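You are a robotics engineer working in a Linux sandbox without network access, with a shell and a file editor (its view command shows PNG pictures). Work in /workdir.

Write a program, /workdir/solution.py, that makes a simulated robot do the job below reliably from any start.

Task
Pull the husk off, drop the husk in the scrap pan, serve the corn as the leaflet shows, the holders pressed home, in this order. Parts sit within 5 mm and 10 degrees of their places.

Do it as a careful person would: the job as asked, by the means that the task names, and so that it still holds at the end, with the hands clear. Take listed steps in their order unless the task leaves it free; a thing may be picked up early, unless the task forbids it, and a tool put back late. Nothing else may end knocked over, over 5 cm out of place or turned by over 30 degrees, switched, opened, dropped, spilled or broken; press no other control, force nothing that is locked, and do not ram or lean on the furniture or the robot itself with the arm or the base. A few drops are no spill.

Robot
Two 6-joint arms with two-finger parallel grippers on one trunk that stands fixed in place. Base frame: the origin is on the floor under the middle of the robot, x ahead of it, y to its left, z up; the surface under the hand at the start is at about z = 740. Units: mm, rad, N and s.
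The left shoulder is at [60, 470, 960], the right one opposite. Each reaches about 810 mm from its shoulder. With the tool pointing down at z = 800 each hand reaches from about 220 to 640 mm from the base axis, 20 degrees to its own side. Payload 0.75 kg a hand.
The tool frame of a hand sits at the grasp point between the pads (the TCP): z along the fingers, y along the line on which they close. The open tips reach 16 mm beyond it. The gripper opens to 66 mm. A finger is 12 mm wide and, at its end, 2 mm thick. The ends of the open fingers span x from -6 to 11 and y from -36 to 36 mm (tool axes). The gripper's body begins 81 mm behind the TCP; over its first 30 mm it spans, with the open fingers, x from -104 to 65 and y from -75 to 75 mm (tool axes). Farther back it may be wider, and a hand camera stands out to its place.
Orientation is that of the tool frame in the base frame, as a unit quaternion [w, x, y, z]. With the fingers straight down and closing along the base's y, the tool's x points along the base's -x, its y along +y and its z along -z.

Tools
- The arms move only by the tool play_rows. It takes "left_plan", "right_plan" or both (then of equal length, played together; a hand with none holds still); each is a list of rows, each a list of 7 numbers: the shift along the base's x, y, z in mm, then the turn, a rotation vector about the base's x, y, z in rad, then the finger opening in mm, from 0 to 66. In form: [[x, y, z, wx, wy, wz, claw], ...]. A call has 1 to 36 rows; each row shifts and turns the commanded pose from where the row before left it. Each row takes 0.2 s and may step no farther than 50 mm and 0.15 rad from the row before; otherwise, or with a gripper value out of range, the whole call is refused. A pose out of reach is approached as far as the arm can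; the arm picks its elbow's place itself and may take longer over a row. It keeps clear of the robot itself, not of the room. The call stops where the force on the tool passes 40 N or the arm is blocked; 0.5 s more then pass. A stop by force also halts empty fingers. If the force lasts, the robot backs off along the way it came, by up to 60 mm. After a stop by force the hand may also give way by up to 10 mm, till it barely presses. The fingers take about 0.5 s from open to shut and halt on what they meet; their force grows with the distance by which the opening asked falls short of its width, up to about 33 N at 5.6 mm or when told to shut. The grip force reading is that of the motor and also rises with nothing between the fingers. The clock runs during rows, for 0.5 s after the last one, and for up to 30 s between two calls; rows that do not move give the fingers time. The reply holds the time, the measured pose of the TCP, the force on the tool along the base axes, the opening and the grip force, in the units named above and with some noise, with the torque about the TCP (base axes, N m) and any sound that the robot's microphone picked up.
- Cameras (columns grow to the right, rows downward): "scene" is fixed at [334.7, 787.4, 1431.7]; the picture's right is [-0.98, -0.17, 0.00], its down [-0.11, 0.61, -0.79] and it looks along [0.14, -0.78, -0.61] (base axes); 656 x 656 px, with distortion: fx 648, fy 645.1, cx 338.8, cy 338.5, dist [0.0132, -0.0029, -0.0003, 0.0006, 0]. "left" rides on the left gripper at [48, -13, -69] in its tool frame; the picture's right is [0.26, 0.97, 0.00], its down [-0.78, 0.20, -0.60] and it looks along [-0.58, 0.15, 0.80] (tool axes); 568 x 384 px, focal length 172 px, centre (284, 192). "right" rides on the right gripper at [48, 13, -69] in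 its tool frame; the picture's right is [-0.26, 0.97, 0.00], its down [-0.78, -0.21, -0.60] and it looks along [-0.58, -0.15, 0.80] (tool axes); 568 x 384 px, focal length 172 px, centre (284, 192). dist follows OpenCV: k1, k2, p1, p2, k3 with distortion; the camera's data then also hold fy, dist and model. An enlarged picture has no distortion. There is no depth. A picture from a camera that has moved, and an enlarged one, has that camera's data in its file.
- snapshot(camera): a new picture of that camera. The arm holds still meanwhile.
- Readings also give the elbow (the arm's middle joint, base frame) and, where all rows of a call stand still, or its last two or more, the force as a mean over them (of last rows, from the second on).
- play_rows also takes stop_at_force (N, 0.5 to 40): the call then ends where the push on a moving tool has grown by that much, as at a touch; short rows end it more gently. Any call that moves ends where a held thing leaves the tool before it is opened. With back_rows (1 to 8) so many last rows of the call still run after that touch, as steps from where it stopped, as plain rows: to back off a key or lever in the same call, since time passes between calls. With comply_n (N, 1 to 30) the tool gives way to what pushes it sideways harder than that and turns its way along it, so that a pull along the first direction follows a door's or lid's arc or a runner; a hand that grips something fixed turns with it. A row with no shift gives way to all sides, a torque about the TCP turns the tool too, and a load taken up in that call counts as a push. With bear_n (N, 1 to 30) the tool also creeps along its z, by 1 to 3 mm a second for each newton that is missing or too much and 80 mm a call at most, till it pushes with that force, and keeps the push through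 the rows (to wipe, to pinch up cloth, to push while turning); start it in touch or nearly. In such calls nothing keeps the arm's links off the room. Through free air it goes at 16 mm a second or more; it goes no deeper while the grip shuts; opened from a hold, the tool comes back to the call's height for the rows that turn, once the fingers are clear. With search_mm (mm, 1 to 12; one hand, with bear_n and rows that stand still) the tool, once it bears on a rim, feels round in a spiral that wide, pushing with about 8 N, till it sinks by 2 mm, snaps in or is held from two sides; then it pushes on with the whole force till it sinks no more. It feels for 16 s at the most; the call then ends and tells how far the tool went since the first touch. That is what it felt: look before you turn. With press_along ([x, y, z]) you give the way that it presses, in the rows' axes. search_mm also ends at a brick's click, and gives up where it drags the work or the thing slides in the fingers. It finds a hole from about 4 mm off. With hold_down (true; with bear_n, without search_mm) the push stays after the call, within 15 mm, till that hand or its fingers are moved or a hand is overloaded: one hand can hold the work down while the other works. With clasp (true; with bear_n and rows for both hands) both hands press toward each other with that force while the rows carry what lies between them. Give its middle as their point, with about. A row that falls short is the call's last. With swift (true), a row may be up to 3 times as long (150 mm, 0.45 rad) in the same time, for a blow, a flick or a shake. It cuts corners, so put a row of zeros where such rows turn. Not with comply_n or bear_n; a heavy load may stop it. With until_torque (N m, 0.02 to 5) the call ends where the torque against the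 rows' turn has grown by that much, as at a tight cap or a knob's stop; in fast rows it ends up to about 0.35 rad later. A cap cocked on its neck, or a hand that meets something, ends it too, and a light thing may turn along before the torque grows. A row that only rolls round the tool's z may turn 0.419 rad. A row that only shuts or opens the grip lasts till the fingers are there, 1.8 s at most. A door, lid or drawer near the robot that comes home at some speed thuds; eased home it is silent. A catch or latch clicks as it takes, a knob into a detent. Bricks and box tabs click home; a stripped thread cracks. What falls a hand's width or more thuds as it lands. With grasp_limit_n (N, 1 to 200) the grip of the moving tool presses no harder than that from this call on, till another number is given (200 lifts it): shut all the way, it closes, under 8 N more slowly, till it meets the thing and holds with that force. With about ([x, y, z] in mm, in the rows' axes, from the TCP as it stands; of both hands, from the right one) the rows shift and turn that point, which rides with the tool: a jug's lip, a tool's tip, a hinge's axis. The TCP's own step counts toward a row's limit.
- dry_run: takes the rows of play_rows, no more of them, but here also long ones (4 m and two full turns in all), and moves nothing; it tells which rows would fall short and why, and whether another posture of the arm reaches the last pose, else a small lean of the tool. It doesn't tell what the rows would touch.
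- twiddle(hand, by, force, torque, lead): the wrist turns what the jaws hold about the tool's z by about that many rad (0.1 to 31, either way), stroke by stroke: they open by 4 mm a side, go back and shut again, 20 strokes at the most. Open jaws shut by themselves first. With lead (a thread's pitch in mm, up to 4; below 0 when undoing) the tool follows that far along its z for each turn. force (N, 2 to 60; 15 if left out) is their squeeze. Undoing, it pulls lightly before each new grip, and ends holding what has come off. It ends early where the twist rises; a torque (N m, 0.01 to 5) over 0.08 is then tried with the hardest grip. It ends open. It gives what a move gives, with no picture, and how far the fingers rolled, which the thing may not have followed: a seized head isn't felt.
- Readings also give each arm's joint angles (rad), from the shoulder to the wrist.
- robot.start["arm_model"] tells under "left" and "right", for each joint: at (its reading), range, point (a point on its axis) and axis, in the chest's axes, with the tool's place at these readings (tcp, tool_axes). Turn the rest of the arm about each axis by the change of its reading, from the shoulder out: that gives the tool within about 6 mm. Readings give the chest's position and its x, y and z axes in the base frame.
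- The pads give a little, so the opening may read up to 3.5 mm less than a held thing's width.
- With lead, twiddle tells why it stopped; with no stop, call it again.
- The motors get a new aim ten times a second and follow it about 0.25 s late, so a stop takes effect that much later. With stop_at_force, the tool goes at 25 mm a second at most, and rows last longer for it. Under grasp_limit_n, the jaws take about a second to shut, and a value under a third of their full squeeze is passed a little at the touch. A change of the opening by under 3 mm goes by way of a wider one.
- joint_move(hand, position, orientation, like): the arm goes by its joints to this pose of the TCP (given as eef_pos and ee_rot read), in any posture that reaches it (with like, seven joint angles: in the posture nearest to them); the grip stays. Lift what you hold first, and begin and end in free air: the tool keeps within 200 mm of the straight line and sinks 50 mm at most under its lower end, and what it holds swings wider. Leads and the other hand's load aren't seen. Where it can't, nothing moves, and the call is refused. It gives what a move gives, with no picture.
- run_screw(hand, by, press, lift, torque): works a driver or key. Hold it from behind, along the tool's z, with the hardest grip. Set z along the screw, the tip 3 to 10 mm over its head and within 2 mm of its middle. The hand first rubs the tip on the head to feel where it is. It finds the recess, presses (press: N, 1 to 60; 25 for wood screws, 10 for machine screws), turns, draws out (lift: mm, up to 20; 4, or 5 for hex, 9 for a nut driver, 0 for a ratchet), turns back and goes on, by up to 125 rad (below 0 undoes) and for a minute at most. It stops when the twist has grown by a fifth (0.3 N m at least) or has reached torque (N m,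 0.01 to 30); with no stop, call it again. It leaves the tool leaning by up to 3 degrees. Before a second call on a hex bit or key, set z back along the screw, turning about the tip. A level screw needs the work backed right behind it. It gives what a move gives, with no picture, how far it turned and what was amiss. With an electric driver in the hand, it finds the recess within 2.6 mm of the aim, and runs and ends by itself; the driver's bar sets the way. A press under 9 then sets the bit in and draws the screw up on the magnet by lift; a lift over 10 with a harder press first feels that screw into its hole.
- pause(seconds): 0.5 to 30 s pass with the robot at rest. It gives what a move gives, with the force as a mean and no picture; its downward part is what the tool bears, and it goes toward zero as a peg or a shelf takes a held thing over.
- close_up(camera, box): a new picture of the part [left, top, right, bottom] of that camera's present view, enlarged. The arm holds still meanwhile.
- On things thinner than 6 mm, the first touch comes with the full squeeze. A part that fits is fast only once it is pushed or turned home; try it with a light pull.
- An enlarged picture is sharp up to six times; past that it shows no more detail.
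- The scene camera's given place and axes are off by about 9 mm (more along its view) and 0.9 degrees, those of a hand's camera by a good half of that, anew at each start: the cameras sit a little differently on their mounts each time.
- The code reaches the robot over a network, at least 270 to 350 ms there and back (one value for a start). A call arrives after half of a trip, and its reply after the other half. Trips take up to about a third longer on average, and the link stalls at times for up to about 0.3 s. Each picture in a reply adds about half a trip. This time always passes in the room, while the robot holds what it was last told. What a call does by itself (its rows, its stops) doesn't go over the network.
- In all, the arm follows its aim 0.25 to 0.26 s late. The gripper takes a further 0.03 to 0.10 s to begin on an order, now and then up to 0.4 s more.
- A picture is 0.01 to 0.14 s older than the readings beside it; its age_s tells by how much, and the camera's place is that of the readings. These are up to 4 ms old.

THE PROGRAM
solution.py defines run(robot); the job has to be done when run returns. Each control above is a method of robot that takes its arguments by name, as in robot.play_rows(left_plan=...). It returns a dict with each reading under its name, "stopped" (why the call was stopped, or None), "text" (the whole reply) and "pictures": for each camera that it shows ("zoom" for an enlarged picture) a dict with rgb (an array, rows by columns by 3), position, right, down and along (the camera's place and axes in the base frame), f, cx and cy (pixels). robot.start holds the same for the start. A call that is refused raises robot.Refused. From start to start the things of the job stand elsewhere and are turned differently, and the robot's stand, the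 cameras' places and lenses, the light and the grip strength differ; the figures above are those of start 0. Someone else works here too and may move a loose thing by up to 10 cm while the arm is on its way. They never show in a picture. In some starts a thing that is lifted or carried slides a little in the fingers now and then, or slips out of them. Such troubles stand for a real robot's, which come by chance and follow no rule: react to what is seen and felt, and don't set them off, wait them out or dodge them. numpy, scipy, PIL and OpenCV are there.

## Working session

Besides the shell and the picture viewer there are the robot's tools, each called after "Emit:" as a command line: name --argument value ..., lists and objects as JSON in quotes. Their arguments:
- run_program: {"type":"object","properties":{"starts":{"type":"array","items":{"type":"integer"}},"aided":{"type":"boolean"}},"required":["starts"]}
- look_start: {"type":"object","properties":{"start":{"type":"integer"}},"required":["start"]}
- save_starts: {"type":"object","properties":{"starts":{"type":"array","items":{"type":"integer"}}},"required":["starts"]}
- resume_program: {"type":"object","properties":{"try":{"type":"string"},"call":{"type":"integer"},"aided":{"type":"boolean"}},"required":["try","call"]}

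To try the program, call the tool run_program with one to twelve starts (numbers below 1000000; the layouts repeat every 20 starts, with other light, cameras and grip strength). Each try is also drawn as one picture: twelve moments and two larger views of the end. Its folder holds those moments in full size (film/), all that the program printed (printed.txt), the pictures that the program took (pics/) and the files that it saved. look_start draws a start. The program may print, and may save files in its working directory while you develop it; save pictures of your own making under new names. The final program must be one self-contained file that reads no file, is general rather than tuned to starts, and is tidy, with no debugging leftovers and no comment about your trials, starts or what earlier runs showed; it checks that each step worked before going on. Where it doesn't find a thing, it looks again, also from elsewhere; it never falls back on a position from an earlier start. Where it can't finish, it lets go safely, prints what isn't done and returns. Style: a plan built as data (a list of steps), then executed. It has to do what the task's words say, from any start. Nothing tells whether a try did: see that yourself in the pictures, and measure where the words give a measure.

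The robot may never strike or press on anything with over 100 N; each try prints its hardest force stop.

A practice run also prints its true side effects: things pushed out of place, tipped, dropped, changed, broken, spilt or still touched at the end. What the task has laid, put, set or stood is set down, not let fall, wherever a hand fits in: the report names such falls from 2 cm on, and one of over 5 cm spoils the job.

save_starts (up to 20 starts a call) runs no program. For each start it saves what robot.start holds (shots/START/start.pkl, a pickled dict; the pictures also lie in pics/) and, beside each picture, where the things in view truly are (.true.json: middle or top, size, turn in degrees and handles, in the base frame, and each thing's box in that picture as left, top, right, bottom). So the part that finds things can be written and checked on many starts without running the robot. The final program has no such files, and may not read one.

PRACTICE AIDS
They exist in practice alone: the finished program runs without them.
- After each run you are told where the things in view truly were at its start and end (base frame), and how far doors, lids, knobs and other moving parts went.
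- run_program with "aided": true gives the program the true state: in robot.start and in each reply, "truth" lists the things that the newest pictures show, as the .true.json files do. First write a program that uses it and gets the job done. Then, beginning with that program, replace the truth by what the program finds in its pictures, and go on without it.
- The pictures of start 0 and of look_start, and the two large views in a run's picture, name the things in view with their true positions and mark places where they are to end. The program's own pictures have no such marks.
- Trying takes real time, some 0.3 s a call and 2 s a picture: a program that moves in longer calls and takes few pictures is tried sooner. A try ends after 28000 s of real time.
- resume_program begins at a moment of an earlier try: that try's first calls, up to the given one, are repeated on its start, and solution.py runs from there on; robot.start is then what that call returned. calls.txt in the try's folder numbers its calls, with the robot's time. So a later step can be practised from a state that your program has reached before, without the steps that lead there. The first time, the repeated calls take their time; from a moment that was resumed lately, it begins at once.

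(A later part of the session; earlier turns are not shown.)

```bash
cd /workdir; cat src/e_things.py src/f_scene.py src/g_grips.py src/m_survey.py
```

```text
# ---------------------------------------------------------------- round things
# Each has its axis along the z of its frame.

def along(point, axis):
    """A frame at a point with its z along an axis; its x is level."""
    z = unit(axis)
    x = unit(np.cross(UP, z)) if abs(z[2]) < 0.999 else unit(np.cross([0, 1, 0], z))
    return Pose(point, np.stack([x, np.cross(z, x), z], 1))


def greenness(c):
    return np.minimum(c[..., 1] - c[..., 0], 1.5 * (c[..., 1] - c[..., 2])) / (c.sum(-1) + 0.3)


def holder_green(c):
    return 1.5 * np.clip(greenness(c), -0.02, 0.14)


def leaf_green(c):
    return 3.5 * np.clip(greenness(c), -0.06, 0.03)


def corn_yellow(c):
    red = np.maximum(c[..., 0] - c[..., 1], 0)
    return 2.5 * np.clip((c[..., 1] - c[..., 2] - 1.7 * red) / (c.sum(-1) + 0.3), -0.03, 0.09)


def china_white(c):
    return 0.3 * (c[..., 1] + c[..., 2])


def tin_grey(c):
    blue = blueness(c)
    return 1.5 * np.where(blue < 0.05, np.clip(blue, -0.12, 0), -0.12)


class Kind:
    """A kind of round thing.

    It has a mass, a colour that sets it off, and convex parts as they look. rest is the height of its axis when it
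    lies, and rough tells how far its outline may stray from the parts (mm)."""

    def __init__(self, name, mass, colour, rest, rough, *parts):
        self.name, self.mass, self.colour, self.rest, self.rough = name, mass, colour, rest, rough
        self.parts = [turned_part(*profile) for profile in parts]
        self.points = np.vstack(self.parts)
        self.radius = self.points[:, 0].max()
        self.ends = vec(self.points[:, 2].min(), self.points[:, 2].max())


# A holder's frame lies under its collar, and z points along the handle, away from the spike.
# An ear is a cob in its husk. Ear and husk have the frame of that cob, and z points to the husk's tip.
# The other frames lie in the middle.
SPIKE, HANDLE = 20.0, 40.0
COB_RADIUS, COB_END, COB_AXIS_Z = 22.0, 75.0, 30.5
CROCK_HALF = 18.0

HOLDER = Kind("holder", 0.0, holder_green, 10, 2.2, [(0, 10.9), (0.8, 11.25), (3, 11.25), (5, 8.3)],
              [(5, 8.1), (35, 8.1), (39, 7), (HANDLE, 6)])
COLLAR_RIM = circle(vec(0, 0, 3), HOLDER.radius, 120)
COB = Kind("cob", 0.2, corn_yellow, COB_RADIUS, 5,
           [(s * z, r) for s in (-1, 1) for z, r in ((76.5, 17), (75, 20.5), (71, 23.2), (62, 24.2), (20, 24.2))])
LEAVES = [(-36, 28), (20, 28), (80, 28), (108, 23), (122, 15), (132, 7)]
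HUSK = Kind("husk", 0.04, leaf_green, 26, 5, LEAVES)
EAR = Kind("ear", 0.24, corn_yellow, 26, 5, LEAVES, [(-76.5, 17), (-75, 20.5), (-71, 23.2), (-62, 24.2), (-30, 24.2)])
CROCK = Kind("crock", 0.08, china_white, 22, 0.8, [(-CROCK_HALF, 22), (CROCK_HALF, 22)])

# Doubt about a pose: mm along its own x, y and z, and rad about its x and y.
STANDING, LYING = vec(7, 7, 0.4, 0.005, 0.005), vec(6, 0.5, 10, 0.01, 0.08)
IN_THE_AIR, IN_OWN_HAND = vec(1.5, 1.5, 4, 0.05, 0.04), vec(2, 2, 2, 0.06, 0.06)


def fit_pose(view, guess, doubt, features, reaches):
    def pose(x):
        return guess * Pose(np.zeros(3), np.eye(3)).nudged(np.r_[x * doubt, 0])

    fit = EdgeFit(view, lambda x: pose(x).inverse() * view.pose, np.zeros(5), features, reaches)
    fit.pose, fit.quality = pose(fit.x), fit.share
    return fit


def husk_at_tip(view, pose):
    """Whether the top of a lying ear is green toward its tip, and greener than at its bare end."""
    def green(first, last):
        x, z = np.meshgrid(np.arange(-12, 13, 3), np.arange(first, last, 3))
        top = pose.outer(np.stack([x, np.full(x.shape, 21), z], -1))
        return np.median(greenness(view.sample(view.image, view.project(top))))

    return green(-30, 70) > max(0.004, green(-70, -42) + 0.005)


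def fit_round(view, kind, guess, doubt):
    """Fits a round thing near a guessed pose. The fit's quality is low unless all sides that show are matched."""
    def outline(eye):
        return silhouette(kind.parts, eye, max(0.5, 1.5 * np.linalg.norm(eye.p) / view.f))

    view = view.coarser(max(1, kind.rough / 2 * view.f / np.linalg.norm(guess.p - view.pose.p)))
    reaches = np.geomspace(7 + kind.rough, kind.rough, 4)[[0, 1, 2, 3, 3]]
    fit = fit_pose(view, guess, doubt, [(unhidden(view, outline), colour_step(kind.colour))], reaches)
    if fit.score:
        eye = fit.pose.inverse() * view.pose
        fit.quality = min(fit.share, fit.score / (0.6 * len(outline(eye))))
        if abs(unit(eye.p)[2]) < 0.9:
            ends = np.abs(fit.points[:, 2] - kind.ends.mean()) > 0.46 * np.ptp(kind.ends)
            fit.quality = min(fit.quality, 0.2 + fit.good[ends].sum() / (ends.sum() + 2))
    return fit


def fit_held(view, kind, guess):
    """Fits a thing in the camera's own hand.

    Of a holder, the collar and the handle's end stand clear, and the curve of the collar's rim tells its tilt."""
    def ends(eye):
        edges = silhouette(HOLDER.parts, eye, 0.4)
        beside_spike = np.abs(np.cross(unit(eye.p * [1, 1, 0]), edges[:, :3])[:, 2]) > 3
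        return edges[(edges[:, 2] < 4.5) & beside_spike | (edges[:, 2] > HANDLE - 2.5)]

    def rim(eye):
        return COLLAR_RIM[COLLAR_RIM[:, :2] @ unit(eye.p[:2]) > 4]

    def sides(profile):
        green = np.pad(greenness(profile), ((0, 0), (2, 2)), "edge")
        return green[:, :-6], green[:, 6:], profile[:, 2:] - profile[:, :-2]

    def green_ends(profile):
        inner, outer, step = sides(profile)
        return np.linalg.norm(step, axis=-1) * (inner - outer > 0.03)

    def green_brightens(profile):
        inner, outer, step = sides(profile)
        return step[..., 1] * (np.minimum(inner, outer) > 0.03)

    if kind is not HOLDER:
        return fit_round(view, kind, guess, IN_OWN_HAND)
    return fit_pose(view, guess, IN_OWN_HAND, [(ends, green_ends), (rim, green_brightens)], (5, 3, 2, 1.2, 0.7, 0.6))


def box_distance(points, half, radius=0.0):
    """Signed distance to a box round the origin, with these half sizes and rounded edges."""
    out = np.abs(points) - half + radius
    return np.linalg.norm(np.maximum(out, 0), axis=-1) + np.minimum(out.max(-1), 0) - radius


def patches(view, colour, near, reach, half, radius, yaws=(0,), count=8):
    """Level frames round a point in which a rounded box stands out in a colour, with its contrast, best first."""
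    step = max(1.5, min(half) / 14)
    size = int((np.hypot(*half) + 12) / step)
    span = step * np.arange(-int(reach / step) - size, int(reach / step) + size + 1)
    ground = near + np.stack([*np.meshgrid(span, span), np.zeros((len(span),) * 2)], -1)
    pixels = view.project(ground)
    seen = (view.shows(pixels) & (view.sample(finger_mask(view).astype(np.uint8), pixels) == 0)).astype(np.float32)
    value = colour(view.sample(view.image, pixels)).astype(np.float32) * seen
    stencil = (ground - near)[len(span) // 2 - size:, len(span) // 2 - size:][:2 * size + 1, :2 * size + 1]
    contrasts = []
    for yaw in yaws:
        depth = box_distance((stencil @ rot_z(yaw))[..., :2], half, radius)
        bands = [(band / band.sum()).astype(np.float32) for band in (abs(depth + 9) < 8, abs(depth - 6.5) < 4.5)]
        (inner, outer), shares = ([cv2.filter2D(image, -1, band) for band in bands] for image in (value, seen))
        shown = np.clip(np.minimum(*shares), 0, 1)
        contrasts.append((inner / np.maximum(shares[0], 0.1) - outer / np.maximum(shares[1], 0.1))
                         * np.sqrt(shown) * (shown > 0.35))
    contrast = np.max(contrasts, 0) * (np.linalg.norm(ground - near, axis=-1) < reach)
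    found = []
    while len(found) < count and contrast.max() > 0.015:
        top = np.unravel_index(contrast.argmax(), contrast.shape)
        frame = Pose(ground[top], rot_z(yaws[np.argmax([c[top] for c in contrasts])]))
        found.append((frame, contrast[top]))
        contrast[box_distance(frame.inner(ground)[..., :2], half, radius) < 0.5 * min(half)] = 0
    return found


def find_lying(view, kind, near, reach, count):
    """Fits of things of this kind whose axes lie level round a point."""
    half, fits = vec(np.ptp(kind.ends) / 2, kind.radius), []
    for frame, _ in patches(view, kind.colour, near, reach, half, 8, np.arange(0, 180, 6) * DEG, count):
        guesses = [along(frame.p - kind.ends.mean() * axis, axis) for axis in (frame.R[:, 0], -frame.R[:, 0])]
        both = [fit_round(view, kind, guess, LYING) for guess in guesses]
        fits.append(best(fit for fit in both if kind is not EAR or husk_at_tip(view, fit.pose)))
    return [fit for fit in fits if fit]


def find_standing(view, kind, near, reach, count):
    """Fits of things of this kind that stand round a point."""
    middle = kind.ends.mean() * UP
    found = patches(view, kind.colour, near + middle, reach, vec(1, 1) * kind.radius, kind.radius, count=count)
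    return [fit_round(view, kind, along(frame.p - middle, UP), STANDING) for frame, _ in found]


PAN_HALF = vec(137.5, 62.5, 50)


def find_pan(view, near):
    """The pan's frame on the table, with x along it toward the left; or None."""
    rim = vec(*near[:2], TABLE + PAN_HALF[2])
    for frame, contrast in patches(view, tin_grey, rim, 200, PAN_HALF[:2], 15, np.arange(44, 137, 2) * DEG, 1):
        if contrast > 0.045:
            return frame.shifted(-PAN_HALF[2] * UP)
    return None


def leaves_in_pan(view, pan):
    """The part of the pan's floor that leaves are seen to cover."""
    x, y = np.meshgrid(np.arange(-120, 121, 3), np.arange(-45, 46, 3))
    pixels = view.project(pan.outer(np.stack([x, y, 0 * x + 35], -1)))
    seen = view.shows(pixels) & (view.sample(finger_mask(view).astype(np.uint8), pixels) == 0)
    return np.mean(seen & (greenness(view.sample(view.image, pixels)) > 0.004))


def find_hole(view, guess, outward):
    """The ray (base frame) to the dark dot in a cob's end face near a guessed point, or None."""
    face, step = along(guess, outward), 0.25
    u, v = np.meshgrid(np.arange(-16, 16, step), np.arange(-34, 34, step))
    pixels = view.project(face.outer(np.stack([u, v, 0 * u], -1)))
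    image = cv2.GaussianBlur(view.sample(view.image, pixels), (0, 0), 0.5 / step)
    corn = (2 * image[..., 0] - image[..., 2]) * view.shows(pixels)
    ring = np.sort([np.roll(corn, np.round(p[:2] / step).astype(int), (0, 1)) for p in circle(0, 4.5, 12)], 0)[2]
    contrast = (ring - corn) / (ring + 0.1) * view.shows(pixels, 8) * (np.abs(u) < 11) * (np.abs(v) < 29)
    top = np.unravel_index(contrast.argmax(), u.shape)
    if contrast[top] < 0.2:
        return None
    dark = np.clip(0.7 * ring[top] + 0.3 * corn[top] - corn, 0, 0.3 * (ring[top] - corn[top]))
    dark *= np.hypot(u - u[top], v - v[top]) < 4
    return unit(face.outer(vec((dark * u).sum(), (dark * v).sum(), 0) / dark.sum()) - view.pose.p)


def cob_shift(before, after, hole, outward):
    """How far outward a cob has moved between two pictures, by the kernels on top of its end; or None."""
    step, face = 0.3, along(hole, outward)

    def kernels(view, lengths, arc):
        length, angle = np.meshgrid(np.arange(*lengths, step), np.arange(-arc, arc, step) / COB_RADIUS)
        points = np.stack([COB_RADIUS * np.sin(angle), COB_RADIUS * np.cos(angle), length], -1)
        image = view.sample(view.image, view.project(face.outer(points)))
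        return cv2.GaussianBlur(image, (0, 0), 0.4 / step) - cv2.GaussianBlur(image, (0, 0), 4 / step)

    match = cv2.matchTemplate(kernels(after, (-27, 14), 15), kernels(before, (-15, 2), 11), cv2.TM_CCOEFF_NORMED)
    _, likeness, _, (column, _) = cv2.minMaxLoc(match)
    log("likeness %.2f" % likeness, round(column * step - 12, 1))
    return column * step - 12 if likeness > 0.45 else None


# ---------------------------------------------------------------- what stands where

BOARD_TOP, BLOCK_TOP, PAN_FLOOR = TABLE + 12, TABLE + 36, TABLE + 4
BOARD_HALF, BLOCK_HALF, TRAY_HALF = vec(150, 137, 12), vec(45, 90, 36), vec(60, 135, 12)
ROOM = 8.0      # mm that the hands like to keep from what they pass


class Thing:
    """A round thing."""

    def __init__(self, kind, pose):
        self.kind, self.pose = kind, pose
        self.placed = False     # it has come to its place
        self.doubted = False    # it may have been pushed since it was seen
        self.holders = {}       # of a cob: those that stick in it, by the side

    def seen_from(self, frame):
        return Thing(self.kind, frame.inverse() * self.pose)

    @property
    def axis(self):
        return self.pose.R[:, 2]

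    @property
    def upright(self):
        return self.axis[2] > 0.9

    def distance(self, points):
        x, y, z = np.moveaxis(self.pose.inner(points), -1, 0)
        half = vec(self.kind.radius, np.ptp(self.kind.ends) / 2)
        return box_distance(np.stack([np.hypot(x, y), z - self.kind.ends.mean()], -1), half)

    def surroundings(self):
        """The corners of a box round it, with some room."""
        return self.pose.outer([(x, y, z) for x in (-1, 1) for y in (-1, 1) for z in self.kind.ends + [-9, 9]]
                               * vec(self.kind.radius + 9, self.kind.radius + 9, 1))


def hand_points(width):
    """Points all over the side of the hand that faces the work, in the tool's frame."""
    points = []
    for z in np.r_[np.arange(-58, TIP_Z, 4.5), TIP_Z]:
        back, front, thick = (np.interp(z, FINGER_SECTIONS[:, 0], FINGER_SECTIONS[:, k]) for k in (1, 2, 3))
        points += [(x, s * (width / 2 * GAP_PER_WIDTH + t), z)
                   for x in np.linspace(back, front, 3) for t in (0, thick) for s in (-1, 1)]
    for a, b, half in (((-25, -81), (25, -81), 75), ((-25, -81), (-102, -96), 25), ((-102, -96), (-111, -117), 25),
                       ((-111, -117), (-45, -210), 35), ((40, -70), (65, -78), 35), ((65, -78), (45, -210), 35)):
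        points += [(x, y, z) for x, z in np.linspace(a, b, 8) for y in np.linspace(-half, half, half // 6)]
    return np.array(points)


class Scene:
    """What is known of the table: the frames of the dishes and boards, and the things that no hand holds."""

    def __init__(self):
        self.server = self.server_found = self.pan = None
        self.board = self.tray = self.block = None      # the cobs' board, the holders' board and the block on it
        self.things = []
        self.served = []    # the cobs in their grooves
        self.lost = []      # things that are not where they were

    def loose(self, kind):
        return [thing for thing in self.things if thing.kind is kind and not thing.placed]

    def groove(self, number):
        return along(self.server.outer([GROOVES[number], 0, COB_AXIS_Z]), self.server.R[:, 1])

    def ring(self):
        return along(self.server.outer([RING_X, 0, PLATE_Z + CROCK_HALF]), UP)

    def move_server(self, pose):
        for thing in self.things:
            if thing.placed:
                thing.pose = pose * self.server.inverse() * thing.pose
        self.server = pose

    def boxes(self):
        """The pan and the boards: frame, half sizes and the height at which things rest on them."""
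        boxes = ((self.pan, PAN_HALF, PAN_FLOOR), (self.block, BLOCK_HALF, BLOCK_TOP),
                 (self.tray, TRAY_HALF, BOARD_TOP), (self.board, BOARD_HALF, BOARD_TOP))
        return [box for box in boxes if box[0]]

    def support(self, points):
        """The heights of what lies under these points."""
        heights = [TABLE + server_height(*self.server.inner(points).T[:2])]
        heights += [top * np.all(np.abs(frame.inner(points)[:, :2]) < half[:2], 1) for frame, half, top in self.boxes()]
        return np.max(heights, 0)

    def at_rest(self, kind, pose):
        """The pose of a lying thing once it is level and on what is under it."""
        height = self.support(pose.outer(np.outer(0.8 * np.linspace(*kind.ends, 9), UP))).max() + kind.rest
        return along(vec(*pose.p[:2], height), pose.R[:, 2] * [1, 1, 0])

    def distances(self, points, but=()):
        """How near these points come to the table, the server, and each box and thing."""
        x, y, z = self.server.inner(points).T
        found = [z, np.maximum(np.maximum(np.abs(x) - PLATE_X, np.abs(y) - PLATE_Y), z - server_height(x, y))]
        found += [box_distance(frame.inner(points), half) for frame, half, _ in self.boxes()]
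        found += [thing.distance(points) for thing in self.things if thing not in but]
        return np.array([d.min() for d in found])

    def squeeze(self, arm, poses, width, but=(), cargo=np.zeros((0, 3))):
        """How tight it is for a hand in these poses: 0 with room to spare, infinite if it can't be there."""
        if any(arm.solve(pose) is None for pose in poses):
            return np.inf
        points = np.vstack([hand_points(width), cargo])
        gaps = self.distances(np.vstack([pose.outer(points) for pose in poses]), but)
        return np.inf if gaps.min() < -0.5 else (np.maximum(ROOM - gaps, 0) ** 2).sum()


def roomiest(options, squeeze):
    """The option with the least squeeze, earlier ones being favoured; None if none will do."""
    costs = [squeeze(option) + 0.7 * rank for rank, option in enumerate(options)]
    return options[np.argmin(costs)] if costs and min(costs) < np.inf else None


# ---------------------------------------------------------------- grips

PAD_X = 2.7       # the middle of the fingertips along the tool's x
OPENING = {HOLDER: 32, COB: 62, EAR: 66, HUSK: 66, CROCK: 62}
LET_GO = {HOLDER: 26, COB: 54, EAR: 62, HUSK: 62, CROCK: 52}
GRIPPED = {HOLDER: (9, 18), COB: (35, 48), EAR: (37, 57), HUSK: (40, 57), CROCK: (35, 47)}


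def in_hand(angle, at, depth):
    """The pose in the tool's frame of a round thing that is gripped at its own z = at, so deep beyond the TCP.

    Its -z makes this angle (degrees) with the fingers, toward the camera's side."""
    R = rot_y(angle * DEG + np.pi)
    return Pose(vec(PAD_X, 0, depth) - at * R[:, 2], R)


def aim(held, place, wrist):
    """The tool pose that has a held round thing in a place, with the wrist off to this side of its axis."""
    def frame(z, side):
        x = unit(side - (side @ z) * z)
        return np.stack([x, np.cross(z, x), z], 1)

    R = frame(place.R[:, 2], wrist) @ frame(held.R[:, 2], -UP).T
    return Pose(place.p - R @ held.p, R)


class Grip:
    """A way to take a thing: its pose in the hand, the wrist's side, and how far back and up the hand starts."""

    def __init__(self, held, wrist, back=0, up=0):
        self.held, self.wrist, self.back, self.up = held, wrist, back, up

    def pose(self, place, away=0.0):
        """The tool's pose; away runs from 0 in the grip to 1 where the hand starts."""
        pose = aim(self.held, place, self.wrist)
        return pose.shifted(away * (self.up * UP - self.back * pose.R[:, 2]))


def banked(place, angles=(0, 14, -14, 27, -27)):
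    """Sides for the wrist above a lying thing."""
    return [np.cos(a * DEG) * UP + np.sin(a * DEG) * place.R[:, 0] for a in angles]


def lying_grips(place, angles, at, depth=7, back=0, up=60):
    return [Grip(in_hand(angle, at, depth), wrist, back, up) for wrist in banked(place) for angle in angles]


def standing_grips(held, heading, spread, back, up, step=10):
    """Grips with the fingers pointing about this heading, give or take the spread (degrees)."""
    turns = sorted(range(-spread, spread + 1, step), key=abs)
    return [Grip(held, -level(heading + a * DEG), back, up) for a in turns]


# ---------------------------------------------------------------- getting ready

WOOD = vec(1.135, 1, 0.815)      # the table's hue in a balanced picture


def viewpoint(arm, target, heading, lean, roll, distance):
    """A pose that has the target in the free part of the hand's picture; angles in degrees, as for the right hand."""
    m = INWARD[arm.side]
    R = tool_axes(m * heading * DEG, lean * DEG) @ rot_z(m * roll * DEG)
    sight = R @ arm.mount.R @ unit(vec(0, -0.35, 1))
    return arm.raised(Pose(target - distance * sight - R @ arm.mount.p, R))


def first_sight(rig, arm, server):
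    """Looks over the middle of the table until the server is seen."""
    spots = [vec(440, y, TABLE) for y in (0, -90, 90, 0)]
    for target, distance in zip(([server.p] if server else []) + spots, (300, 300, 330, 330, 380)):
        rig.go(arm, viewpoint(arm, target, 90, 35, 0, distance))
        fit = seek_server(rig.look(arm))
        if fit:
            return fit.server
    raise Trouble("the server was not found")


def find_mount(rig, arm, server):
    for shift in (-45, -20, -70):
        above = server.outer([shift, -10 * INWARD[arm.side], 120])
        rig.go(arm, arm.raised(Pose(above, tool_axes(INWARD[arm.side] * 90 * DEG, 35 * DEG))))
        mount = calibrate_mount(rig.look(arm, (194, 100, 374, 222)))
        if mount:
            return mount
    raise Trouble(f"the {arm.side} camera does not see its fingers")


def white_balance(views, server):
    """The gains that give the wood round the server the same hue for every camera."""
    points = np.array([(x, y, 0) for x in range(-150, 200, 4) for y in range(-130, 131, 4)])
    points = server.outer(points[box_distance(points[:, :2], vec(PLATE_X, PLATE_Y)) > 12])
    colours = np.vstack([view.sample(view.image, view.project(points))[view.shows(view.project(points))]
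                         for view in views])
    wood = colours[(blueness(colours) < -0.045) & (colours.max(1) < 0.98) & (colours.min(1) > 0.3)]
    return WOOD / np.median(wood / wood[:, 1:2], 0)


def calibrate(rig):
    """Measures the joint offsets and camera mounts of both arms against the server, and returns its pose."""
    server, sightings = None, []
    for arm in rig.arms:
        server = first_sight(rig, arm, server)
        arm.mount = find_mount(rig, arm, server)
        for angles in ((90, 30, -10, 260), (110, 55, -60, 270), (-30, 40, 90, 270), (30, 40, 0, 270)):
            rig.go(arm, viewpoint(arm, server.p, *angles))
            view = rig.look(arm)
            fit = seek_server(view, server)
            if fit:
                sightings.append((view, fit))
        rig.park(arm)
    while all(sum(view.arm is arm for view, _ in sightings) >= 3 for arm in rig.arms):
        server, errors, misses = adjust_arms(sightings, server)
        log("calibration", misses.max().round(2), min(round(float(f.share), 2) for _, f in sightings), len(misses))
        if misses.max() < 1.3:
            for arm in rig.arms:
                arm.offset, arm.mount = errors[arm][:6], arm.mount.nudged(errors[arm][6:])
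                arm.gains = arm.gains * white_balance([view for view, _ in sightings if view.arm is arm], server)
            return server
        del sightings[misses.argmax()]
    raise Trouble("the views of the server do not agree")
```

```bash
cd /workdir; cat src/n_handle.py src/p_husk.py
```

```text
# ---------------------------------------------------------------- looking things up

LOOKOUTS = [("right", 450, -290), ("left", 440, 255), ("right", 430, -70), ("left", 430, 70),
            ("right", 380, -380), ("left", 380, 390), ("right", 540, -200), ("left", 540, 200),
            ("right", 330, -170), ("left", 330, 170), ("left", 520, 400)]
FOOT = {HOLDER: BLOCK_TOP, CROCK: BOARD_TOP + CROCK_HALF}      # the height of the frames of things that stand


def lookouts(rig, near):
    """Yields pictures of the table from one place after another, those near a point first, and their middles."""
    for side, x, y in sorted(LOOKOUTS, key=lambda spot: np.hypot(spot[1] - near[0], spot[2] - near[1])):
        arm = getattr(rig, side)
        rig.go(arm, viewpoint(arm, vec(x, y, TABLE + 35), 90, 12, 0, 370))
        yield rig.look(arm), vec(x, y, 0)


def new_things(known, kind, fits, least):
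    """Things for the good fits that do not belong to any known one, best first."""
    found = []
    for fit in sorted(fits, key=lambda fit: -fit.quality):
        core = fit.pose.outer(np.outer(kind.ends.mean() + np.ptp(kind.ends) * vec(-0.3, 0, 0.3), UP))
        if fit.quality > least and all(other.distance(core).min() > 0 for other in known + found):
            found.append(Thing(kind, fit.pose))
    return found


def row_frame(things, heading):
    """The frame on the table under the middle of things in rows; its x lies along them, near this heading."""
    points = np.array([thing.pose.p for thing in things]) * [1, 1, 0]
    middle = points.mean(0)
    lengthwise = heading_of(np.linalg.svd(points - middle)[2][0])
    return planar(*middle[:2], heading + wrap(2 * (lengthwise - heading)) / 2)


def survey_right(rig, scene):
    """Finds the pan, and the holders in their block."""
    for view, spot in lookouts(rig, vec(450, -400)):
        scene.pan = scene.pan or find_pan(view, spot + [50, 0, 0])
        fits = find_standing(view, HOLDER, spot + BLOCK_TOP * UP, 220, 8)
        holders = new_things([], HOLDER, fits, 0.25)
        log("holders", [round(f.quality, 2) for f in fits], scene.pan and scene.pan.p)
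        if scene.pan and len(holders) == 8:
            block = row_frame(holders, 90 * DEG) * Pose(np.zeros(3), rot_z(-90 * DEG))
            if all(np.all(np.abs(block.inner(h.pose.p)[:2]) < BLOCK_HALF[:2] - 10) for h in holders):
                scene.block, scene.tray = block, block.shifted(-36 * block.R[:, 1])
                scene.things += holders
                return
    raise Trouble("the pan and the eight holders were not found")


def survey_left(rig, scene):
    """Finds the ear, the bare cobs and their board."""
    for view, spot in lookouts(rig, vec(440, 280)):
        found = []
        for kind, count in ((EAR, 1), (COB, 3)):
            fits = find_lying(view, kind, spot + (BOARD_TOP + kind.rest) * UP, 220, 6)
            log(kind.name, [round(f.quality, 2) for f in fits])
            found += new_things(found, kind, fits, 0.3)[:count]
        if len(found) == 4:
            row = row_frame(found[1:], 0)
            scene.board = row.shifted(row.R @ vec(-39, 48, 0))
            scene.things += found
            return
    raise Trouble("the ear and the three bare cobs were not found")


def search(rig, scene, kind, near):
    """Looks from one place after another until no thing of this kind is lost, or all places are tried."""
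    for view, spot in lookouts(rig, near):
        fits = find_standing(view, kind, spot + FOOT[kind] * UP, 220, 10) if kind in FOOT else []
        if kind is not CROCK:
            fits += find_lying(view, kind, spot + (TABLE + 8 + kind.rest) * UP, 220, 12)
        log("search", kind.name, view.name[:4], [round(f.quality, 2) for f in fits])
        for thing in new_things(scene.things, kind, fits, 0.22):
            lost = [other for other in scene.lost if other.kind is kind]
            if lost and confirm(rig, scene, view, thing):
                scene.things.append(thing)
                scene.lost.remove(lost[0])
        if not any(other.kind is kind for other in scene.lost):
            return


def confirm(rig, scene, view, thing):
    """Tells by an enlarged picture whether a thing is there, and is not just a known one seen against the table."""
    if not thing.upright:
        middle = thing.pose.outer(thing.kind.ends.mean() * UP)
        height = scene.at_rest(thing.kind, thing.pose).p[2]
        thing.pose = thing.pose.shifted(view.on_plane(view.project(middle), height) - middle)
    middle = thing.pose.outer(thing.kind.ends.mean() * UP)
    sight = middle + np.outer(np.arange(0, 70, 4), unit(view.pose.p - middle))
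    if any(other.distance(sight).min() < 0 for other in scene.things if other.kind is thing.kind):
        return False
    fit = fit_round(rig.look_closely(view.arm, thing.surroundings()), thing.kind, thing.pose,
                    STANDING if thing.upright else LYING)
    log("confirm", thing.kind.name, round(fit.quality, 2), fit.pose.p, fit.pose.R[:, 2])
    thing.pose = fit.pose
    return fit.quality > 0.4


def find(rig, scene, kind):
    """The loose things of a kind; lost ones are looked for first."""
    for thing in scene.lost:
        if thing.kind is kind:
            search(rig, scene, kind, thing.pose.p)
            break
    if not scene.loose(kind):
        raise Trouble(f"no {kind.name} was found")
    return scene.loose(kind)


def mislay(scene, *things):
    for thing in things:
        if thing in scene.things:
            scene.things.remove(thing)
            scene.lost.append(thing)


def see(rig, scene, arm, thing):
    """Looks at a thing from close by and puts its pose right. Returns whether it was seen."""
    kind, resting = thing.kind, thing in scene.things
    doubt = IN_THE_AIR if not resting else STANDING if thing.upright else LYING
    if doubt is LYING and not thing.placed:
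        thing.pose = scene.at_rest(kind, thing.pose)
    view = rig.look(arm)
    fits = [fit_round(view, kind, thing.pose, doubt)]
    if resting and not thing.placed and fits[0].quality < 0.6:
        fits += (find_standing if thing.upright else find_lying)(view, kind, thing.pose.p, 120, 4)
    others = [other for other in scene.things if other is not thing and other.kind is kind]
    found = new_things(others, kind, fits, 0.42)
    log("see", kind.name, view.name[:4], [round(f.quality, 2) for f in fits[:3]], found and (found[0].pose.p - thing.pose.p).round(1))
    if found:
        axis = found[0].axis * (np.sign(found[0].axis @ thing.axis) if kind is COB else 1)
        thing.pose = along(found[0].pose.p, axis)
    return bool(found)


def see_held(rig, arm, view=None):
    """Looks how a thing sits in the fingers, in which it may have turned or slid."""
    thing, pads = arm.thing, Pose(vec(PAD_X, 0, 7), np.eye(3))
    thing.pose = arm.pose * arm.held
    view = view or rig.look_closely(arm, thing.surroundings())
    for slides in ([(0, 0)], itertools.product((0, -7, 7), (0, 5))):
        slips = [pads * Pose(vec(x, 0, z), rot_y(a * DEG)) * pads.inverse() for x, z in slides
                 for a in (0, -10, 10, -20, 20)]
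        fit = best(fit_held(view, thing.kind, arm.pose * slip * arm.held) for slip in slips)
        if fit.quality > 0.62:
            break
    log("held", thing.kind.name, view.name[:4], round(fit.quality, 2), (arm.pose.inverse() * fit.pose).p - arm.held.p, np.round(np.arccos(-(arm.pose.inverse() * fit.pose).R[2, 2]) / DEG))
    if fit.quality > 0.35:
        thing.pose, arm.held = fit.pose, arm.pose.inverse() * fit.pose


def see_server(rig, scene, view):
    """Puts the server's pose right as this picture shows it. Returns whether it was seen about where it stood."""
    known, spread = scene.server, vec(5, 5, 1.5, 0.004, 0.004, 0.02)
    held = [Thing(arm.thing.kind, arm.pose * arm.held) for arm in rig.arms if arm.thing]
    feature = server_feature(view, [thing.seen_from(known) for thing in scene.things + held])

    def fitted(x, shift, reaches):
        return EdgeFit(view, lambda x: known.nudged(x * spread).inverse() * view.pose,
                       x + np.r_[shift, 0, 0, 0] / spread, [feature], reaches)

    # Its edges lie so close together that a fit can settle on the next one.
    rough = best(fitted(0, mm * known.R[:, 0], (7, 4, 2)) for mm in (0, -7, 7))
    fits = {mm: fitted(rough.x, mm * known.R[:, 1], (2.5, 1.6, 1.2)) for mm in (0, -5.5, 5.5)}
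    fit = fits[max(fits, key=lambda mm: fits[mm].score - abs(mm))]
    log("server", view.name[:4], round(fit.share, 2), round(fit.score), fit.x * spread * [1, 1, 1, 57, 57, 57])
    if fit.share < 0.3 or fit.score < 15:
        return False
    across = np.abs(fit.points[:, 1]) > GROOVE_END - 1
    if fit.good[across].sum() < 0.35 * across.sum() - 1:
        return False
    seen, middle = known.nudged(fit.x * spread), fit.points[fit.good].mean(0)
    under, yaw = view.on_plane(view.project(seen.outer(middle)), TABLE + middle[2]), heading_of(seen.R[:, 0])
    scene.move_server(planar(*(under - rot_z(yaw) @ middle)[:2], yaw))
    return True


def find_server(rig, scene):
    """Looks for the server from other places: where it stood, or else anywhere."""
    for view, _ in lookouts(rig, scene.server.p):
        if see_server(rig, scene, view):
            return
        served = [thing.seen_from(scene.server) for thing in scene.things if thing.placed]
        fit = seek_server(view, doubt=0.3, served=served)
        if fit:
            home = scene.server.inverse() * scene.server_found
            scene.move_server(fit.server)
            see_server(rig, scene, view)
            scene.server_found = scene.server * home
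            return
    raise Trouble("the server was not found")


def check_server(rig, scene, arm):
    """Looks how the server stands from where a hand is, and returns the picture.

    If the server isn't made out, it is looked for from elsewhere, and the hand comes back to it."""
    view, beside = rig.look(arm), scene.server.inverse() * arm.pose
    if not see_server(rig, scene, view):
        find_server(rig, scene)
        rig.go(arm, scene.server * beside)
        view = rig.look(arm)
        see_server(rig, scene, view)
    return view


# ---------------------------------------------------------------- taking and leaving

def choose_grip(scene, arm, thing, grips, place=None):
    """The roomiest of the ways that grips(place) lists to take a thing; or None."""
    place = place or thing.pose
    return roomiest(grips(place), lambda grip: scene.squeeze(arm, [grip.pose(place, away) for away in (0, 0.5, 1)],
                                                             OPENING[thing.kind], [thing]))


def first_in_reach(scene, arms, things, grips):
    """The first of these things that one of these hands can take, with that hand."""
    for thing, arm in itertools.product(things, arms):
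        if choose_grip(scene, arm, thing, grips):
            return arm, thing
    raise Trouble("what is needed next is out of reach")


def approach(rig, scene, arm, thing, grips, spying):
    """Brings the open hand close to a thing, by sight, and returns the grip to take it with."""
    def come(options):
        grip = choose_grip(scene, arm, thing, options)
        if grip is None:
            raise Trouble(f"the {arm.side} hand cannot get at the {thing.kind.name}")
        rig.go(arm, grip.pose(thing.pose, 1), alone=thing in scene.loose(thing.kind))
        return grip

    arm.claw = OPENING[thing.kind]
    for _ in range(4):
        grip, expected = come(spying or grips), thing.pose
        if not see(rig, scene, arm, thing):
            mislay(scene, *[thing] * (not thing.placed))
            raise Trouble(f"the {thing.kind.name} is not where it was")
        if np.linalg.norm(thing.pose.p - expected.p) < 14 and thing.axis @ expected.R[:, 2] > 0.98:
            return come(grips) if spying else grip
        if thing.kind is HOLDER and thing.upright:
            mislay(scene, *[holder for holder in scene.loose(HOLDER) if holder.upright])
            raise Trouble("the holders do not stand as they did")
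    raise Trouble(f"the {thing.kind.name} does not keep still")


def take(rig, scene, arm, thing, grips, spying=None):
    """Takes hold of a thing.

    grips(pose) lists the ways to do so, the best first. The hand looks from where it starts, or else from where
    one of the spying grips would start."""
    grip = approach(rig, scene, arm, thing, grips, spying)
    narrow, wide = GRIPPED[thing.kind]
    try:
        rig.move(arm, grip.pose(thing.pose, 0.7), grip.pose(thing.pose), speed=55)
        rig.settle(arm, grip.pose(thing.pose))
        if not narrow < rig.grip(arm, 0) < wide:
            raise Trouble(f"the {arm.side} hand missed the {thing.kind.name}")
    except Trouble:
        log("missed", arm.width)
        rig.grip(arm, OPENING[thing.kind])
        rig.move(arm, grip.pose(thing.pose, 1), speed=55, free=False)
        raise
    log("shut", arm.side, thing.kind.name, arm.width, arm.error)
    seen = arm.pose.inverse() * thing.pose
    arm.thing, arm.held = thing, along(seen.p * [1, 0, 1], seen.R[:, 2] * [1, 0, 1])
    if thing in scene.things:
        scene.things.remove(thing)


def let_go(rig, scene, arm, back=0, up=0):
    """Opens the hand and draws it away, back along its fingers and up."""
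    thing, arm.thing, arm.bound = arm.thing, None, False
    if thing is not rig.other(arm).thing:
        thing.pose = along((arm.pose * arm.held).p, (arm.pose * arm.held).R[:, 2])
        scene.things.append(thing)
    rig.grip(arm, LET_GO[thing.kind])
    rig.move(arm, arm.pose.shifted(up * UP - back * arm.pose.R[:, 2]), speed=90, free=False)
    return thing


def slipped(arm):
    return arm.thing and arm.width < GRIPPED[arm.thing.kind][0]


def check_hold(*arms):
    for arm in arms:
        if slipped(arm):
            raise Trouble(f"the {arm.thing.kind.name} slipped out of the {arm.side} hand")


def hand_over(rig, scene, giver, place, wrist, grips):
    """One hand holds its thing out in a place, and the other takes it."""
    taker, thing = rig.other(giver), giver.thing
    rig.go(giver, aim(giver.held, place, wrist))
    check_hold(giver)
    thing.pose = giver.pose * giver.held
    take(rig, scene, taker, thing, grips)
    let_go(rig, scene, giver, back=50)
    check_hold(taker)


def choose_setting(scene, arm, kind, grips, place):
    """The grip with which a hand can best set a thing down in a place, and how tight that is."""
    def squeeze(grip):
        return scene.squeeze(arm, [grip.pose(place).shifted(up * UP) for up in (0, 15, 30)], LET_GO[kind])

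    grip = roomiest(grips, squeeze)
    return grip, squeeze(grip) if grip else np.inf


def carry(rig, scene, arm, pose):
    """Lifts what the hand holds and takes it to a pose, as low over the table as it can go."""
    start, cargo = arm.pose, arm.held.outer(arm.thing.kind.points)
    for rise in range(24, 80, 12):
        first = start.shifted(rise * UP)
        last = pose.shifted(max(first.p[2] - pose.p[2], 0) * UP)
        way = [first.towards(last, t) for t in np.linspace(0, 1, 30)]
        smooth = np.linalg.norm(rotvec(pose.R @ start.R.T)) < 100 * DEG and not arm.astray
        if smooth and scene.squeeze(arm, way, arm.width, cargo=cargo) < 10:
            rig.give_way(arm, pose)
            rig.move(arm, first, last, pose, speed=130)
            break
    else:
        rig.go(arm, pose)
    check_hold(arm)


def set_down(rig, arm, wrist, place):
    """Lowers what the hand holds into a place from just above it. Returns how far above that it has stopped."""
    pose = aim(arm.held, place, wrist)
    rig.move(arm, pose.shifted(max(arm.pose.p[2] - pose.p[2], 18) * UP), pose.shifted(17 * UP), speed=45)
    for height in (14, 11.5, 9.5):
        rig.ease({arm: arm.steer(pose.shifted(height * UP))})
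    rig.settle(arm, pose.shifted(9.5 * UP), within=0.6)
    log("hover", arm.error)
    for height in (5, 1.5, -1.5):
        rig.ease({arm: arm.steer(pose.shifted(height * UP), UP)})
    check_hold(arm)
    log("set down", (arm.pose * arm.held).p - place.p, arm.force)
    return (arm.pose * arm.held).p[2] - place.p[2]


def stands_in_hand(arm):
    """Whether what a hand holds is gripped from its top."""
    return arm.thing.kind in FOOT and abs(arm.held.R[2, 2]) > 0.7


def free_places(scene, kind, axes, near):
    """Yields poses with one of these axes in which a thing rests flat and clear of all else, near a point first."""
    spots = [vec(x, y, 0) for x in range(290, 560, 12) for y in range(-380, 381, 12)]
    for spot, axis in itertools.product(sorted(spots, key=lambda spot: np.linalg.norm((spot - near)[:2])), axes):
        body = along(spot, axis).outer(kind.points[::4])
        heights = scene.support(body + 8 * unit((body - body.mean(0)) * [1, 1, 0]))
        lift = heights[0] - (body[:, 2].min() if axis[2] else -kind.rest)
        if np.all(heights == heights[0]) and heights[0] in (TABLE, BOARD_TOP, BLOCK_TOP) and body[:, 0].min() > 270:
            if scene.distances(body + (lift + 12) * UP).min() > 7:
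                yield along(spot + lift * UP, axis)


def put_aside(rig, scene, arm, near, hardship=lambda place: 0):
    """Sets what a hand holds down in a free place near a point; hardship(place) tells how unfit one is."""
    kind, standing = arm.thing.kind, stands_in_hand(arm)

    def setting(place):
        if standing:
            grips = standing_grips(arm.held, heading_of(place.p - SHOULDER[arm.side]), 30, 0, 0, 15)
            place = place.shifted((SPIKE if kind is HOLDER else 0) * UP)
        else:
            grips = [Grip(arm.held, UP)]
            tips = grips[0].pose(place).outer(hand_points(arm.width))[:, 2].min()
            place = place.shifted(np.clip(place.p[2] - kind.rest + 1 - tips, 0, 15) * UP)
        return place, *choose_setting(scene, arm, kind, grips, place)

    axes = [UP] if standing else [level(a * DEG) for a in (90, -90, 180)]
    settings = (setting(place) for place in free_places(scene, kind, axes, near))
    chosen = roomiest(list(itertools.islice((s for s in settings if s[1]), 25)), lambda s: s[2] + hardship(s[0]))
    if chosen is None:
        raise Trouble(f"there is no place to set the {kind.name} down")
    place, grip, _ = chosen
    log("aside", place.p, place.R[:, 2])
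    carry(rig, scene, arm, grip.pose(place).shifted(22 * UP))
    set_down(rig, arm, grip.wrist, place)
    thing = let_go(rig, scene, arm, up=50)
    if kind is CROCK:
        thing.pose = along(vec(*thing.pose.p[:2], place.p[2]), UP)
    elif standing:
        mislay(scene, thing)


def empty_hand(rig, scene, arm):
    if arm.thing:
        put_aside(rig, scene, arm, vec(380, -200 * INWARD[arm.side], 0))


# ---------------------------------------------------------------- the husk

BARE_END, PULL = -55, 135      # where the cob is held, along its axis, and how far the husk is drawn


def husk_grips(place):
    return lying_grips(place, (60, 52), 55)


def end_grips(at):
    """Grips from the side of the husk's mouth."""
    return lambda place: lying_grips(place, (228, 222, 217), at, back=45, up=10)


def bring_within_reach(rig, scene, ear):
    """The left hand draws the ear along its axis until the right one can get at the bare end, and the husk has room.

    Where no such move will do, it lifts the ear and lays it where one will."""
    left, right = rig.arms

    def workable(place):
        drawn = [aim(left.held, place.shifted(mm * place.R[:, 2] + 2 * UP), -left.pose.R[:, 2]) for mm in (0, 70, PULL)]
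        return (scene.squeeze(left, drawn, left.width) < np.inf and
                all(choose_grip(scene, right, ear, end_grips(at), place) for at in (BARE_END, BARE_END + 12)))

    for mm in range(0, 140, 10):
        if workable(ear.pose.shifted(-mm * ear.axis)):
            if mm:
                rig.move(left, left.pose.shifted(-mm * ear.axis), speed=40, free=False)
            ear.pose = left.pose * left.held
            return
    left.bound = False
    put_aside(rig, scene, left, vec(340, 240, 0), lambda place: 0 if place.R[1, 2] > 0.9 else np.inf)
    raise Trouble("the right hand could not reach the bare end of the cob")


def pull_husk(rig, scene):
    left, right = rig.arms
    empty_hand(rig, scene, left)
    ear = find(rig, scene, EAR)[0]
    take(rig, scene, left, ear, husk_grips)
    left.bound = True
    bring_within_reach(rig, scene, ear)
    take(rig, scene, right, ear, end_grips(BARE_END))
    right.bound = True
    if right.width > GRIPPED[COB][1]:
        raise Trouble("the right hand has caught the husk")
    rig.move(left, left.pose.shifted(PULL * ear.axis + 2 * UP), speed=45, free=False)
    check_hold(left, right)
    drawn = ((left.pose * left.held).p - (right.pose * right.held).p) @ ear.axis
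    log("drawn", drawn)
    if drawn < PULL - 18:
        raise Trouble("the husk did not come off")
    left.thing, left.bound = Thing(HUSK, left.pose * left.held), False
    right.thing = Thing(COB, right.pose * right.held)
    rig.move(right, right.pose.shifted(-4 * UP), speed=25, free=False)
    let_go(rig, scene, right, back=45, up=15)


def look_into_pan(rig, scene):
    """Puts the pan's place right, and returns whether the husk lies in it."""
    arm, known = rig.right, scene.pan
    rig.go(arm, viewpoint(arm, known.p + 30 * UP, 90, 20, 0, 300))
    for view in itertools.chain([rig.look(arm)], (view for view, _ in lookouts(rig, known.p))):
        pan = find_pan(view, known.p)
        if pan:
            scene.pan = pan
            log("pan", view.name[:4], pan.p - known.p, round(leaves_in_pan(view, pan), 2))
            return leaves_in_pan(view, pan) > 0.09
    raise Trouble("the pan was not found")


def drop_husk(rig, scene):
    left, right = rig.arms
    if not right.thing and look_into_pan(rig, scene) and not left.thing:
        scene.lost = [thing for thing in scene.lost if thing.kind is not HUSK]
        scene.things = [thing for thing in scene.things if thing.kind is not HUSK]
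        return
    if not left.thing and not right.thing:
        husk = find(rig, scene, HUSK)[0]
        direct = choose_grip(scene, right, husk, end_grips(-10))
        take(rig, scene, *((right, husk, end_grips(-10)) if direct else (left, husk, husk_grips)))
    if left.thing:
        hand_over(rig, scene, left, along(vec(380, 100, 850), level(85 * DEG)), UP, end_grips(-10))

    def in_pan():
        return aim(right.held, along(scene.pan.outer([-62, 0, 44]), scene.pan.R[:, 0]), UP)

    rig.go(right, in_pan().shifted(vec(-140, -40, 190)))
    pan = find_pan(rig.look(right), scene.pan.p)
    log("pan again", pan and pan.p - scene.pan.p)
    if pan and np.linalg.norm(pan.p - scene.pan.p) > 12:
        scene.pan = pan
    rig.go(right, in_pan().shifted(90 * UP))
    check_hold(right)
    rig.move(right, in_pan(), speed=80)
    husk = let_go(rig, scene, right, up=110)
    mislay(scene, husk)
    if not look_into_pan(rig, scene):
        raise Trouble("the husk is not seen in the pan")
    scene.lost.remove(husk)
```

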